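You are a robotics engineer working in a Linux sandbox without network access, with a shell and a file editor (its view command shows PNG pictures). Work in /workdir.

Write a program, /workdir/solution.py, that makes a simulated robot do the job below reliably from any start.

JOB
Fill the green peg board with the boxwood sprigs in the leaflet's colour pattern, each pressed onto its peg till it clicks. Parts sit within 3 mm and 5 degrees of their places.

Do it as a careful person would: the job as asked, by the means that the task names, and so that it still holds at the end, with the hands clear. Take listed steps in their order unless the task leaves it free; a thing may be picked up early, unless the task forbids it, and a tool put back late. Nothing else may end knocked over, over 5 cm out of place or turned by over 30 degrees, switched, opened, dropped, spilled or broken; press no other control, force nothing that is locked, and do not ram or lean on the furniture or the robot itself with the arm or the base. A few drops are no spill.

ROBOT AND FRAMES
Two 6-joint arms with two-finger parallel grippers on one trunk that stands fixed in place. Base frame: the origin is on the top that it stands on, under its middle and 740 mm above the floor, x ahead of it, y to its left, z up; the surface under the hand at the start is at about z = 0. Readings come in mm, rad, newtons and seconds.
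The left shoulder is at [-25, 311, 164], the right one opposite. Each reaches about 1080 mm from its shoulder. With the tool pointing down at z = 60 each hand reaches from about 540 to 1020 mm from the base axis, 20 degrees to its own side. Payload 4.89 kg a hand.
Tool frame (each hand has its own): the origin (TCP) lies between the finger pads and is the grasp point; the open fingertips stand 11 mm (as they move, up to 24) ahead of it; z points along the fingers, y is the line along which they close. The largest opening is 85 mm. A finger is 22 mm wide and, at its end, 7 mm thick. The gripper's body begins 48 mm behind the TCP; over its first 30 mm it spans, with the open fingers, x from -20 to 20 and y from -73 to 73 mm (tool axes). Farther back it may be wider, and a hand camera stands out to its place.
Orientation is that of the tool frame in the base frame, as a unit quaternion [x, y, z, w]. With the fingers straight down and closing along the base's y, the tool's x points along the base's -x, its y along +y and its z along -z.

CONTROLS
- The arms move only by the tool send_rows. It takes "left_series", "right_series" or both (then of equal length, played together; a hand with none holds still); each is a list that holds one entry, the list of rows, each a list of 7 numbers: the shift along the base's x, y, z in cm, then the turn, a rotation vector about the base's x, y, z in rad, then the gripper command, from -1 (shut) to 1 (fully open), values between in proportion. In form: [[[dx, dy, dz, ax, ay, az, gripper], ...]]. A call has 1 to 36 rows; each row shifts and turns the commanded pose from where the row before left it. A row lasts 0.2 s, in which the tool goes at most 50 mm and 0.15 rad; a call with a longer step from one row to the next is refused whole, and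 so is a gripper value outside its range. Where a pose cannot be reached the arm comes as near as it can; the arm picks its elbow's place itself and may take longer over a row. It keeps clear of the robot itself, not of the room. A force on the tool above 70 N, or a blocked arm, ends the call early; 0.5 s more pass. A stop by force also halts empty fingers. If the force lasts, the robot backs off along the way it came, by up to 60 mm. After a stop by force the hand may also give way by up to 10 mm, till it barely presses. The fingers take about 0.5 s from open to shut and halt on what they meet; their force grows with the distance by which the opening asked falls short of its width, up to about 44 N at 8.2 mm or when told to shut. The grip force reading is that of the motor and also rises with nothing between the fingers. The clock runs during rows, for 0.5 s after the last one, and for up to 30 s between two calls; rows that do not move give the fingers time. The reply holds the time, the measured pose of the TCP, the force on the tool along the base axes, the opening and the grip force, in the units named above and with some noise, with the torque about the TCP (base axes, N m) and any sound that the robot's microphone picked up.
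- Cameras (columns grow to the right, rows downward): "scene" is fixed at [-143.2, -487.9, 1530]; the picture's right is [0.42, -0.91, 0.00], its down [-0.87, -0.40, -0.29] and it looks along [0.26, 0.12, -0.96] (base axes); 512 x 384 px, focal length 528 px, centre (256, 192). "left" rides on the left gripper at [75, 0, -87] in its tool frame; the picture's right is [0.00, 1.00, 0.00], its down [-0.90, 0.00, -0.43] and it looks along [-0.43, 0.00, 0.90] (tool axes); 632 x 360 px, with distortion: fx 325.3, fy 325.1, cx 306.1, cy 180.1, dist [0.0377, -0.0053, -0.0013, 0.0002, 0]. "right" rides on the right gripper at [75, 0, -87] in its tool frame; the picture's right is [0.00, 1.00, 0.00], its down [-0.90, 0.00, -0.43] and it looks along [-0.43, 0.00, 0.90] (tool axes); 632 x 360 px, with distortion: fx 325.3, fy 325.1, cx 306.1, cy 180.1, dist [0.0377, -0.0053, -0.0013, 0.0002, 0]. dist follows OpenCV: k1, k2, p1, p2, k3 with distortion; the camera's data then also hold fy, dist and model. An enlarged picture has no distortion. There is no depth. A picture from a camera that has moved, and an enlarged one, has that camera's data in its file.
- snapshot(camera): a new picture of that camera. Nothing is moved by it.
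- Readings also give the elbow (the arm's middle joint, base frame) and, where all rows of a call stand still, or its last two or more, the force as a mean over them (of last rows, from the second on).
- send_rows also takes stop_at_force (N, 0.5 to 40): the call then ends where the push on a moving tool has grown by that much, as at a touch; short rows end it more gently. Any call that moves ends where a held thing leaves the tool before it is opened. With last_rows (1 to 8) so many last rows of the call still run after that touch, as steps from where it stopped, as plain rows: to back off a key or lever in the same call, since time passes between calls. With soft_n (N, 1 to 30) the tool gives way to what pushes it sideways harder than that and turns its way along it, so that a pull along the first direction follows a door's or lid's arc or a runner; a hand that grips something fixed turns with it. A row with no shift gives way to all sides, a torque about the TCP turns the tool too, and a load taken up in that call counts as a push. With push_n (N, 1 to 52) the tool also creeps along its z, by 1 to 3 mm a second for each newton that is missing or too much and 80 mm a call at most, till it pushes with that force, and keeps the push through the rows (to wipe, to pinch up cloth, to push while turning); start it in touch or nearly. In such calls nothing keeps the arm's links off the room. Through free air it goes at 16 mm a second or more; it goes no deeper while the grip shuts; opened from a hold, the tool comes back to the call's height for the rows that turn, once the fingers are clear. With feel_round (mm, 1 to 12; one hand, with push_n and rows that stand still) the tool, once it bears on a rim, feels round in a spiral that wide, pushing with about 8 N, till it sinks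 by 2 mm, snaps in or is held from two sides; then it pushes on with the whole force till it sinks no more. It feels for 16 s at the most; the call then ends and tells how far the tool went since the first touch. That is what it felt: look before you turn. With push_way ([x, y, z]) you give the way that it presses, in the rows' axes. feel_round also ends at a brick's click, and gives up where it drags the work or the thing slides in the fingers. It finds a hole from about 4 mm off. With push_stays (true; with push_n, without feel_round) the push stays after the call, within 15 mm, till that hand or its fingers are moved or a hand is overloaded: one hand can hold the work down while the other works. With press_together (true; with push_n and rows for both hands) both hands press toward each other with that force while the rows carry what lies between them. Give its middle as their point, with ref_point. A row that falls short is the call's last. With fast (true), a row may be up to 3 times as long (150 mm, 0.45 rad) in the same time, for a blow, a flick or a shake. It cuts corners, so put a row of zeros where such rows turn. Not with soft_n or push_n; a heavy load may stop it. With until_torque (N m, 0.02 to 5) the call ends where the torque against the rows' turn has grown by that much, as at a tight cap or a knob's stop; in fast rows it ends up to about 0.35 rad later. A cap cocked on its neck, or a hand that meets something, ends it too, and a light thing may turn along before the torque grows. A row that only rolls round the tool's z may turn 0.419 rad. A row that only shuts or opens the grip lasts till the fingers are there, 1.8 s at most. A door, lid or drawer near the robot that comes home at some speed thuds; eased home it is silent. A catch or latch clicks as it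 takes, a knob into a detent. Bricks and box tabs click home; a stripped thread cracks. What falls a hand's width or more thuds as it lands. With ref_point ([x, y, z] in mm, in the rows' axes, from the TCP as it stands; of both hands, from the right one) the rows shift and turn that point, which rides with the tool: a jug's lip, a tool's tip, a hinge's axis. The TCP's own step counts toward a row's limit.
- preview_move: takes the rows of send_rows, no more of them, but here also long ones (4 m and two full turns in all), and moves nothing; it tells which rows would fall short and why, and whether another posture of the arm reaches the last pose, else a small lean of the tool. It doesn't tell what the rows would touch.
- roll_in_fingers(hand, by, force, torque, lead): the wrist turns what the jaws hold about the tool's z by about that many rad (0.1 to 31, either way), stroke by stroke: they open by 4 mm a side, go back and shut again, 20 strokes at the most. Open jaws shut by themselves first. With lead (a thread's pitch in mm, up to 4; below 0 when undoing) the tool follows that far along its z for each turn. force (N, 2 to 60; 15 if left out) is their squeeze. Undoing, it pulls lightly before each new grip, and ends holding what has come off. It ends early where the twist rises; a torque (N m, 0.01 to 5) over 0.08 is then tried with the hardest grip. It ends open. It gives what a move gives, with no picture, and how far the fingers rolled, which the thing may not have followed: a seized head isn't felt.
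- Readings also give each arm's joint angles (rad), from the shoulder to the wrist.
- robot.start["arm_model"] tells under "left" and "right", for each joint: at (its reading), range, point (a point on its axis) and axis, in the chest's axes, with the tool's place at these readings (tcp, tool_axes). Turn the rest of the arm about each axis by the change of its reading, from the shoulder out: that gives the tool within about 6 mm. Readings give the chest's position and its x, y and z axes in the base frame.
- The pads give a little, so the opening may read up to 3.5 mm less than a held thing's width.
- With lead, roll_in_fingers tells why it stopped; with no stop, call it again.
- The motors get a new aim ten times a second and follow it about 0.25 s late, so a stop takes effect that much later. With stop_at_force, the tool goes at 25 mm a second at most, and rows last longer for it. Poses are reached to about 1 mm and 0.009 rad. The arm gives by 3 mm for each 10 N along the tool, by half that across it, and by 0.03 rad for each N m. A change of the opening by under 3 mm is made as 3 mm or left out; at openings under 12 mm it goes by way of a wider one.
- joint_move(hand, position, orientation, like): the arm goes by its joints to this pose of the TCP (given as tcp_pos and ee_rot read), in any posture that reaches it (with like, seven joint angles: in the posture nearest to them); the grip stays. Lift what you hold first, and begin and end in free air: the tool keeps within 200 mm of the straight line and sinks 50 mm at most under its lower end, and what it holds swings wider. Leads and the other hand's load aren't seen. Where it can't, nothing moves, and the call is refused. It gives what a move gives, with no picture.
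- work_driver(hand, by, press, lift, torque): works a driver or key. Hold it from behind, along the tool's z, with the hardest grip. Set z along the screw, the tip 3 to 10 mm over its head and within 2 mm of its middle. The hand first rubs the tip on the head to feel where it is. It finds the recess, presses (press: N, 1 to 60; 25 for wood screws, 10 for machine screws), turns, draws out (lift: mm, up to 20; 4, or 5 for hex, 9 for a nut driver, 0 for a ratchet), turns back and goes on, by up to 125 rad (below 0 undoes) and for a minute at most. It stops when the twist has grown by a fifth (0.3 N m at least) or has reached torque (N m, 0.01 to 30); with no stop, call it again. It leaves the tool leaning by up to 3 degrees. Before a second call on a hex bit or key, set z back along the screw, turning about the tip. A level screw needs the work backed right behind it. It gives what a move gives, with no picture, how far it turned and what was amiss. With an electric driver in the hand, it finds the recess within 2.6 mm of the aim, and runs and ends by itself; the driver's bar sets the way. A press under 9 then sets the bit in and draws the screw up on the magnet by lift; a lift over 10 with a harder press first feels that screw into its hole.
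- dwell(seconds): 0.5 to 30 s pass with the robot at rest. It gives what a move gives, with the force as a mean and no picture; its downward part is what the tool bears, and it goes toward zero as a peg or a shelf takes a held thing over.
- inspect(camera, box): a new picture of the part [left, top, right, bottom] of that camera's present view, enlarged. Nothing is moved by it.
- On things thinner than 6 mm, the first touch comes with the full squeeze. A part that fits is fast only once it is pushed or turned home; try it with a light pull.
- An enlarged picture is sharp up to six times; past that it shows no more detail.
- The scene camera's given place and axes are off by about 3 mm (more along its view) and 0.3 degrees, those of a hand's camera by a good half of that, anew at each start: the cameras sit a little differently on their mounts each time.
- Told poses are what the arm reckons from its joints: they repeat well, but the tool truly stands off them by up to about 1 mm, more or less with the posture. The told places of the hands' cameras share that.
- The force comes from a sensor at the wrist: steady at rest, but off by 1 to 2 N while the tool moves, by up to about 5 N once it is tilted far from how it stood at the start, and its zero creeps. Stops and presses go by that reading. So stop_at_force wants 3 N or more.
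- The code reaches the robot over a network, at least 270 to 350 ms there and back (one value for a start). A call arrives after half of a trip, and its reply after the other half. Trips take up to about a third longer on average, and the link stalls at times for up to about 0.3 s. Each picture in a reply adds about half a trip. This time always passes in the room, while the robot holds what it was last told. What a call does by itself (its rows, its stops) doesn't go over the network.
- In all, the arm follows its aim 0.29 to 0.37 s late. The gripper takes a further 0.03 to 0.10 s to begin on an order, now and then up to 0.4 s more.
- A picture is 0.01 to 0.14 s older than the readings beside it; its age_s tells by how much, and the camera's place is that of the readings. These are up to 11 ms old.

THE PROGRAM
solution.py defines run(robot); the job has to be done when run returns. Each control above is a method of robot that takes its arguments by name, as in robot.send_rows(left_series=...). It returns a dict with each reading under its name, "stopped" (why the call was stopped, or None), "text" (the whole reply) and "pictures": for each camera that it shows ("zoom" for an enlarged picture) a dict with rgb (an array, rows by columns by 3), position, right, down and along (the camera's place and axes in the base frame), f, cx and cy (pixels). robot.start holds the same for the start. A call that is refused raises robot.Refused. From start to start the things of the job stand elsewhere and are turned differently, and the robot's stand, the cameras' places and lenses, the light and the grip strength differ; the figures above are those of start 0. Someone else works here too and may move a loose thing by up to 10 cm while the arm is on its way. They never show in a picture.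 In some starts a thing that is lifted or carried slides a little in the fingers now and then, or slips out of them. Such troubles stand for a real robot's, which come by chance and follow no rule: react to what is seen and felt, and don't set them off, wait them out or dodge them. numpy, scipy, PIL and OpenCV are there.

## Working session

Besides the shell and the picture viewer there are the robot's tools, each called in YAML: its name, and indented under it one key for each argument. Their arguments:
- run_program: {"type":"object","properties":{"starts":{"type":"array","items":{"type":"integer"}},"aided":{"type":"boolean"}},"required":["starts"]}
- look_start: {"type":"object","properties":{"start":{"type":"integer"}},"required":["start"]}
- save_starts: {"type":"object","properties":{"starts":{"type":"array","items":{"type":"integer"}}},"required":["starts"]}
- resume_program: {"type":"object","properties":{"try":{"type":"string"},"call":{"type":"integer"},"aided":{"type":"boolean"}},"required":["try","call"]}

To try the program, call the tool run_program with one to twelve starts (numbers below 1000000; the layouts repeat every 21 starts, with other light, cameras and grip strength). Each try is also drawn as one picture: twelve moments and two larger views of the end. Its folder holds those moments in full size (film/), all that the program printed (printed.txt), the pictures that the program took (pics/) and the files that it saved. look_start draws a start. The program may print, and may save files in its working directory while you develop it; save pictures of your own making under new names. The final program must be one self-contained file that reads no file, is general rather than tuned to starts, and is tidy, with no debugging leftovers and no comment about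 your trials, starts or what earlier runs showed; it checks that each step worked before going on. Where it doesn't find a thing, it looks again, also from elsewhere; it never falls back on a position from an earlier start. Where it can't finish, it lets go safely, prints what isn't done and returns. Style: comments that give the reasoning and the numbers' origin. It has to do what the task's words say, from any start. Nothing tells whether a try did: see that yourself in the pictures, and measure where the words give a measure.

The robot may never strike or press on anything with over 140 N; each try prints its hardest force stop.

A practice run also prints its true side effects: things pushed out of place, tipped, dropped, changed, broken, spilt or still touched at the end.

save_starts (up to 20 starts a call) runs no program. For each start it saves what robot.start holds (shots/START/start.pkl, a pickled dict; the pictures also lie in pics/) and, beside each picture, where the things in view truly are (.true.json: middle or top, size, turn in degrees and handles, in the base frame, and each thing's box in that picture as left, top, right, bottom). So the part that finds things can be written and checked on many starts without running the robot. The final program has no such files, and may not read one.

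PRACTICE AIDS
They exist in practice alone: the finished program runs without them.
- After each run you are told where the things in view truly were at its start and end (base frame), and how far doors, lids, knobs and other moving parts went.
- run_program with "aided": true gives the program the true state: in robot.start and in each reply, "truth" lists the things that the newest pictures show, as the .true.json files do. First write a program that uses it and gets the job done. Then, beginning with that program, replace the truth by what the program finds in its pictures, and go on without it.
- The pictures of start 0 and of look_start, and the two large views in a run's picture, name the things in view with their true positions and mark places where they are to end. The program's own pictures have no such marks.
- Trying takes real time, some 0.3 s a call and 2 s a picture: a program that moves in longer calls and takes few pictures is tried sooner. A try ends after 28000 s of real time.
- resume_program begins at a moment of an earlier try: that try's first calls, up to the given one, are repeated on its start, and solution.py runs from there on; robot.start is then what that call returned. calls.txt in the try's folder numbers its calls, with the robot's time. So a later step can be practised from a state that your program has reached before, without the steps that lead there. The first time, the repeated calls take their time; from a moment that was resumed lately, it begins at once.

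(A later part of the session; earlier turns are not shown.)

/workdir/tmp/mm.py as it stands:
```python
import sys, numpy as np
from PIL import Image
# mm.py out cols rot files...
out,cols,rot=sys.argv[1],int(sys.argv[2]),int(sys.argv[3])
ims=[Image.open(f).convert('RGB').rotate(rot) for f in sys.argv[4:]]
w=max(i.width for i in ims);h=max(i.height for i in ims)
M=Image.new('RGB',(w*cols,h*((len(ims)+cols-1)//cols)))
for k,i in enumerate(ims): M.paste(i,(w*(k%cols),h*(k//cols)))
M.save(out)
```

View /workdir/tmp/a.png

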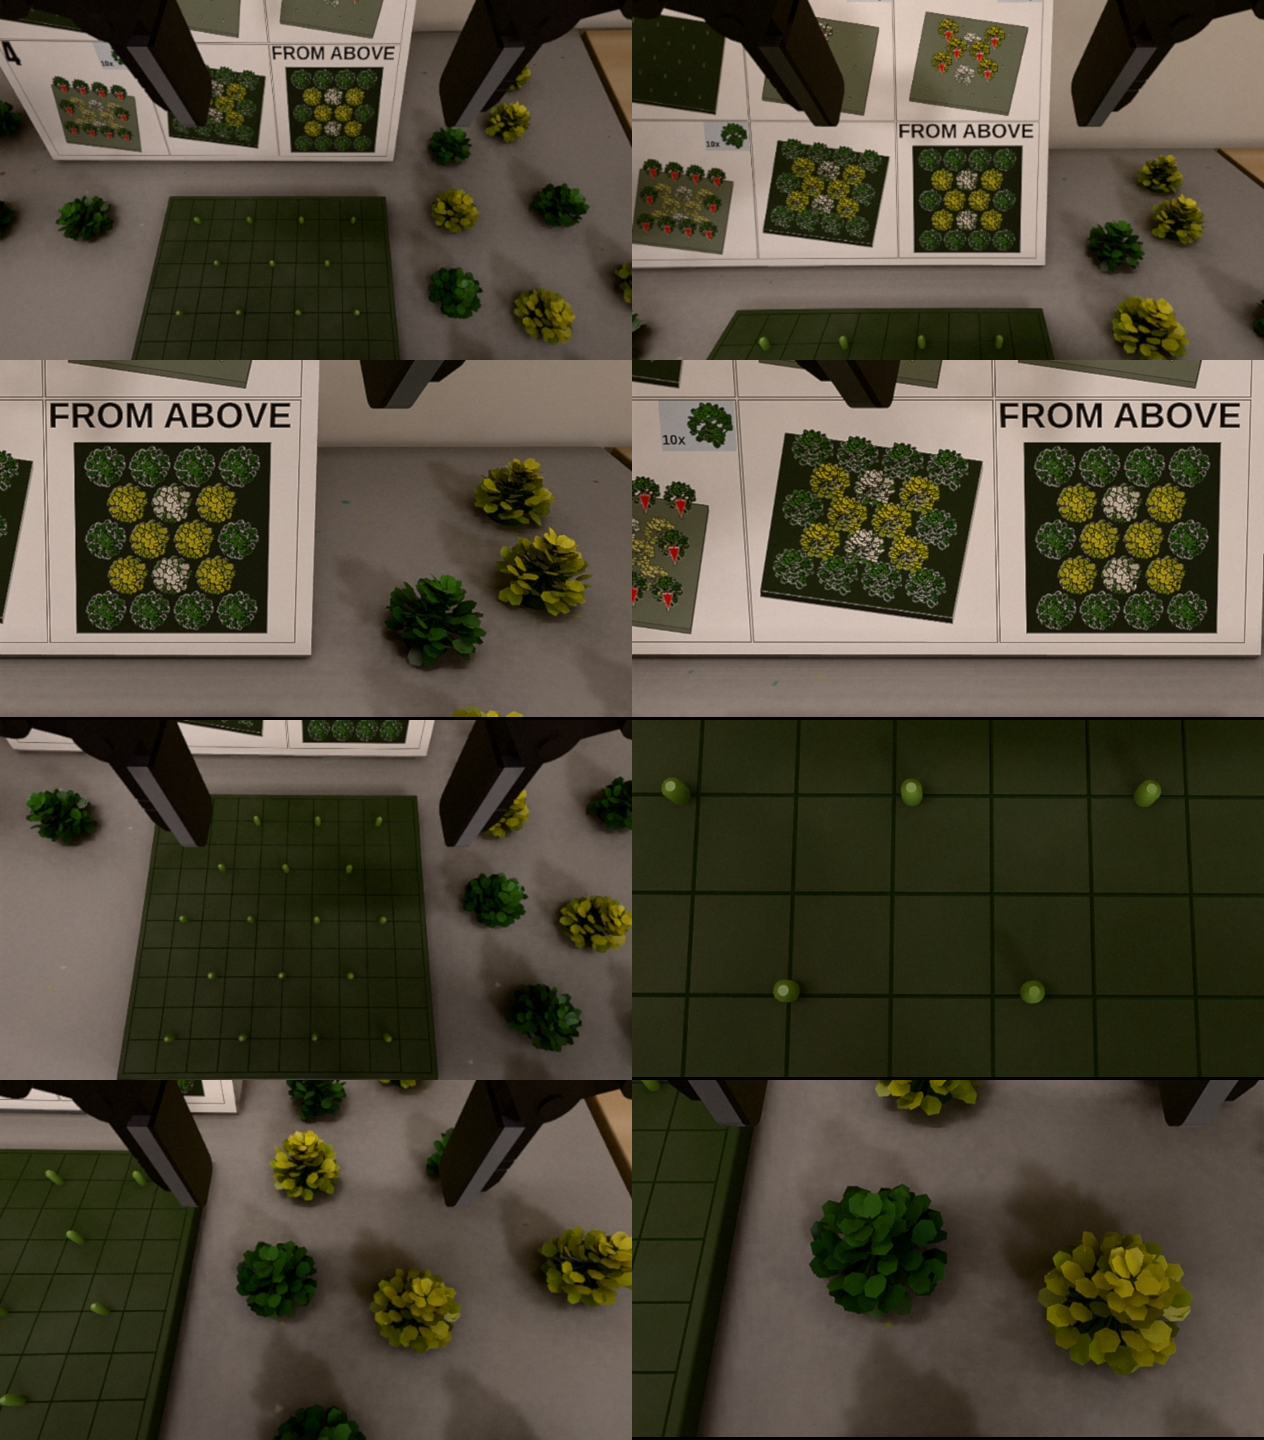

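```bash
cd /workdir; cat > solution.py <<'E'
import numpy as np, pickle
from scipy.spatial.transform import Rotation as Rot
DOWN=Rot.from_quat([0,1,0,0])
def run(robot):
    st={'r':robot.start,'p':np.array(robot.start['right_tcp_pos']),'R':DOWN}
    def show(tag):
        r=st['r']
        print(tag,r['time_s'],r['right_tcp_pos'],r['right_ee_rot'],r.get('right_mean force',r['right_wrist_force']),r['right_grip_width'],r['right_finger_force'],r['stopped'],[ (k,v) for k,v in r.items() if not k.startswith(('left','right','chest','text','time','stopped','truth','pict'))])
    def move(p,R,g=1,**kw):
        hand='right'
        r=st['r']
        p0=np.array(r[hand+'_tcp_pos']);R0=Rot.from_quat(r[hand+'_ee_rot'])
        d=np.array(p)-p0; a=(R*R0.inv()).as_rotvec()
        n=int(max(np.linalg.norm(d)/40,np.linalg.norm(a)/0.12))+1
        rows=[list(d/n/10)+list(a/n)+[g]]*n+[[0]*6+[g]]*3
        st['r']=robot.send_rows(**{hand+'_series':[rows]},**kw)
        show(str(p))
    def grip(g):
        st['r']=robot.send_rows(right_series=[[[0]*6+[g]]*4]); show('grip')
    move([400,-650,300],DOWN)
    move([420,-330,300],Rot.from_rotvec([0,-0.7,0])*DOWN)
    r=robot.snapshot(camera='right')
    r=robot.inspect(camera='right',box=[50,100,580,360])
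    move([352,-722,200],DOWN)
    move([352,-722,100],DOWN)
    r=robot.snapshot(camera='right')
    for z in (62,56,50,44,38,32,27):
        move([352,-722,z],DOWN)
        grip(-1)
        r=robot.snapshot(camera='right')
        grip(1)
    move([352,-722,40],DOWN)
    grip(-1)
    move([352,-722,200],DOWN,g=-1)
    r=robot.snapshot(camera='right')
    # show to left camera
    move([400,-300,330],DOWN,g=-1)
    move([420,-200,200],Rot.from_rotvec([1.0,0,0])*DOWN,g=-1)
    r=robot.snapshot(camera='left')
    r=robot.inspect(camera='left',box=[0,0,240,200])
    r=robot.inspect(camera='scene',box=[200,90,300,170])
    print(st['r']['text'])
E
```

```text
(no output)
```

run_program:
  starts: [0]

```text
start 0: the program ran to its end; ended at 78 s after 44 calls; force stops 0; side effects: none; picture: runs/005_start0/film.png
truly, at the start (base frame, mm): boxwood sprig middle [515.0, -553.0, 23.0], turned -155.0 degrees; boxwood sprig middle [438.0, -662.0, 23.0], turned 134.0 degrees; boxwood sprig middle [421.0, -29.0, 23.0], turned -145.0 degrees; boxwood sprig middle [344.0, -530.0, 23.0], turned 23.0 degrees; boxwood sprig middle [324.0, -613.0, 23.0], turned -97.0 degrees; boxwood sprig middle [314.0, 53.0, 23.0], turned -164.0 degrees; boxwood sprig middle [431.0, -546.0, 23.0], turned -56.0 degrees; boxwood sprig middle [228.0, -661.0, 23.0], turned 84.0 degrees; boxwood sprig middle [352.0, -722.0, 23.0], turned -30.0 degrees; boxwood sprig middle [551.0, -633.0, 23.0], turned 165.0 degrees; boxwood sprig middle [98.0, -727.0, 23.0], turned 40.0 degrees; boxwood sprig middle [191.0, -30.0, 23.0], turned 21.0 degrees; boxwood sprig middle [633.0, -656.0, 23.0], turned -64.0 degrees; boxwood sprig middle [247.0, -557.0, 23.0], turned 160.0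 degrees; boxwood sprig middle [552.0, 12.0, 23.0], turned 63.0 degrees; boxwood sprig middle [422.0, -137.0, 23.0], turned -48.0 degrees
truly, at the end (base frame, mm): boxwood sprig middle [515.0, -553.0, 23.0], turned -155.0 degrees; boxwood sprig middle [438.0, -662.0, 23.0], turned 134.0 degrees; boxwood sprig middle [421.0, -29.0, 23.0], turned -145.0 degrees; boxwood sprig middle [344.0, -530.0, 23.0], turned 23.0 degrees; boxwood sprig middle [324.0, -613.0, 23.0], turned -97.0 degrees; boxwood sprig middle [314.0, 53.0, 23.0], turned -164.0 degrees; boxwood sprig middle [228.0, -661.0, 23.0], turned 84.0 degrees; boxwood sprig middle [381.0, -654.0, 23.0], turned -29.0 degrees; boxwood sprig middle [551.0, -633.0, 23.0], turned 165.0 degrees; boxwood sprig middle [154.0, -565.0, 23.0], turned -143.0 degrees; boxwood sprig middle [98.0, -727.0, 23.0], turned 40.0 degrees; boxwood sprig middle [191.0, -30.0, 23.0], turned 21.0 degrees; boxwood sprig middle [633.0, -656.0, 23.0], turned -64.0 degrees; boxwood sprig middle [247.0, -557.0, 23.0], turned 160.0 degrees; boxwood sprig middle [552.0, 12.0, 23.0], turned 63.0 degrees; boxwood sprig middle [422.0, -137.0, 23.0], turned -48.0 degrees
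 -0.03, 0.32] 85.1 0.0 None []
grip 38.4 [352.1, -722.3, 44.1] [0.003, 1.0, 0.001, 0.002] [-0.07, 0.02, 0.35] 0.0 35.0 None []
grip 41.0 [352.1, -722.3, 44.1] [0.003, 1.0, 0.001, 0.002] [-0.06, 0.01, 0.36] 84.7 0.0 None []
[352, -722, 38] 42.7 [351.9, -721.3, 37.8] [-0.001, 1.0, -0.001, -0.003] [0.02, 0.01, 0.21] 84.7 0.0 None []
grip 45.0 [351.9, -721.3, 37.8] [-0.001, 1.0, -0.001, -0.003] [0.02, 0.04, 0.3] 0.0 33.0 None []
grip 47.9 [351.9, -721.3, 37.7] [-0.001, 1.0, -0.001, -0.003] [0.06, 0.03, 0.3] 85.1 0.1 None []
[352, -722, 32] 49.6 [352.1, -722.4, 32.4] [-0.001, 1.0, 0.001, 0.002] [-0.08, -0.17, 0.36] 85.1 0.1 None []
grip 52.1 [352.1, -722.3, 32.4] [-0.001, 1.0, 0.001, 0.002] [-0.1, -0.12, 0.4] 0.0 31.9 None []
grip 54.7 [352.1, -722.3, 32.3] [-0.001, 1.0, 0.001, 0.002] [-0.08, -0.1, 0.41] 85.1 0.2 None []
[352, -722, 27] 56.6 [352.1, -722.4, 27.3] [-0.001, 1.0, 0.001, 0.002] [0.0, 0.05, 0.03] 85.1 0.0 None []
grip 59.0 [352.2, -722.4, 26.9] [-0.001, 1.0, 0.001, 0.002] [0.03, 0.12, 0.08] 0.0 34.4 None []
grip 61.9 [352.2, -722.4, 26.8] [-0.001, 1.0, 0.001, 0.002] [0.07, 0.09, 0.11] 85.1 0.1 None []
[352, -722, 40] 63.6 [352.0, -721.4, 39.8] [0.004, 1.0, -0.001, -0.003] [-0.06, 0.19, -0.18] 85.1 0.2 None []
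grip 65.9 [352.0, -721.4, 39.6] [0.004, 1.0, -0.001, -0.003] [0.04, 0.13, -0.33] 0.0 33.6 None []
[352, -722, 200] 68.5 [352.1, -721.8, 200.2] [0.0, 1.0, 0.003, 0.001] [-0.03, 0.67, 0.23] 0.0 33.7 None []
[400, -300, 330] 72.9 [399.6, -301.1, 329.9] [0.0, 1.0, 0.0, 0.0] [0.15, 0.41, 0.22] 0.0 33.4 None []
[420, -200, 200] 76.2 [420.8, -200.2, 201.0] [-0.002, 0.878, 0.479, -0.001] [0.38, -0.66, -1.53] 0.0 34.0 None []
time_s: 76.2
left_tcp_pos: [469.7, -68.0, 267.8]
left_ee_rot: [0.0, 1.0, 0.0, 0.0]
left_wrist_force: [0.5, -0.1, 0.0]
left_mean force: [0.37, -0.07, 0.03]
left_torque: [0.01, 0.07, 0.01]
left_grip_width: 85.1
left_finger_force: 0.0
left_joint angles: [0.66, 0.323, 0.0, 1.395, 1.717, 1.571, 0.661]
left_elbow: [162.0, 332.1, 567.0]
right_tcp_pos: [420.8, -200.2, 201.0]
right_ee_rot: [-0.002, 0.878, 0.479, -0.001]
right_wrist_force: [0.2, -0.8, -1.5]
right_mean force: [0.38, -0.66, -1.53]
right_torque: [0.21, 0.05, 0.04]
right_grip_width: 0.0
right_finger_force: 34.0
right_joint angles: [-0.335, -0.211, 0.0, 2.323, 1.637, 0.654, -0.574]
right_elbow: [-21.8, -383.8, 579.9]
right joints allow a turn about the tool's z of: [3.491, -2.443]
chest position: [-0.0, -0.0, 164.1]
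chest axes: [[1.0, 0.0, 0.0], [0.0, 1.0, 0.0], [0.0, 0.0, 1.0]]
```

```bash
cd /workdir; P=runs/005_start0/pics; ls $P/*.png | xargs -n1 basename | tr '\n' ' '; F=($(ls $P/*.png | tail -n +4)); python3 tmp/mm.py tmp/a.png 2 180 ${F[0]} ${F[1]} ${F[2]} ${F[3]}; head -8 runs/005_start0/printed.txt
```

```text
000_left.png 000_right.png 000_scene.png 004_right.png 005_zoom.png 009_right.png 012_right.png 017_right.png 022_right.png 027_right.png 032_right.png 037_right.png 042_right.png 049_right.png 053_left.png 054_zoom.png 055_zoom.png [400, -650, 300] 3.3 [399.5, -650.0, 301.3] [0.0, 1.0, 0.0, 0.0] [0.13, 0.47, 0.07] 85.1 0.2 None []
[420, -330, 300] 6.7 [420.1, -329.4, 299.8] [0.002, 0.94, -0.001, 0.342] [0.31, -2.4, 0.26] 85.1 0.1 None []
[352, -722, 200] 11.3 [351.7, -722.2, 199.1] [-0.003, 1.0, 0.001, 0.002] [-0.14, -0.28, -0.08] 85.1 0.0 None []
[352, -722, 100] 13.4 [351.9, -721.8, 100.1] [0.002, 1.0, 0.002, 0.001] [0.18, -0.22, 0.02] 85.1 0.1 None []
[352, -722, 62] 15.6 [351.9, -722.1, 62.6] [0.002, 1.0, 0.0, -0.003] [-0.09, 0.01, 0.01] 85.1 0.0 None []
grip 18.0 [352.0, -722.1, 62.6] [-0.001, 1.0, 0.0, -0.003] [0.02, 0.46, 0.44] 0.0 31.3 None []
grip 20.8 [351.9, -722.1, 62.5] [-0.001, 1.0, 0.0, -0.003] [0.06, 0.47, 0.49] 85.1 0.0 None []
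[352, -722, 56] 22.5 [352.1, -722.1, 56.2] [-0.001, 1.0, -0.003, 0.004] [0.14, 0.18, 0.49] 85.1 0.0 None []
```

View /workdir/tmp/a.png

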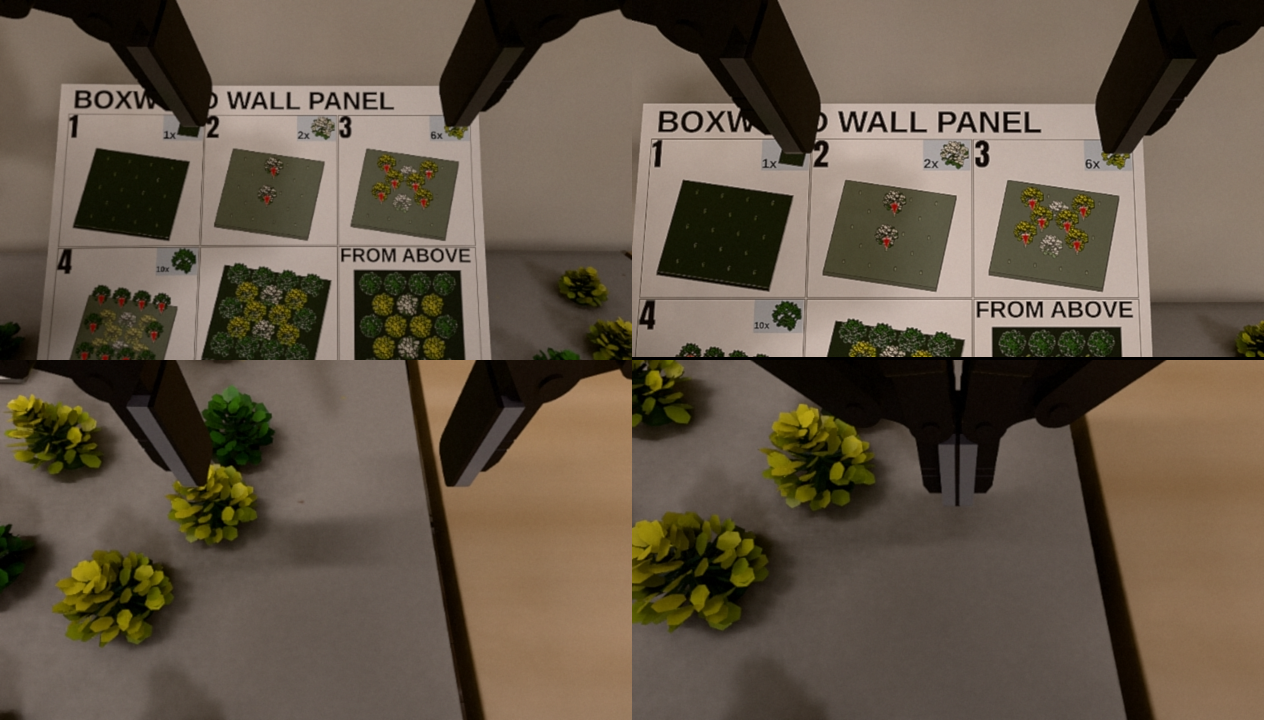

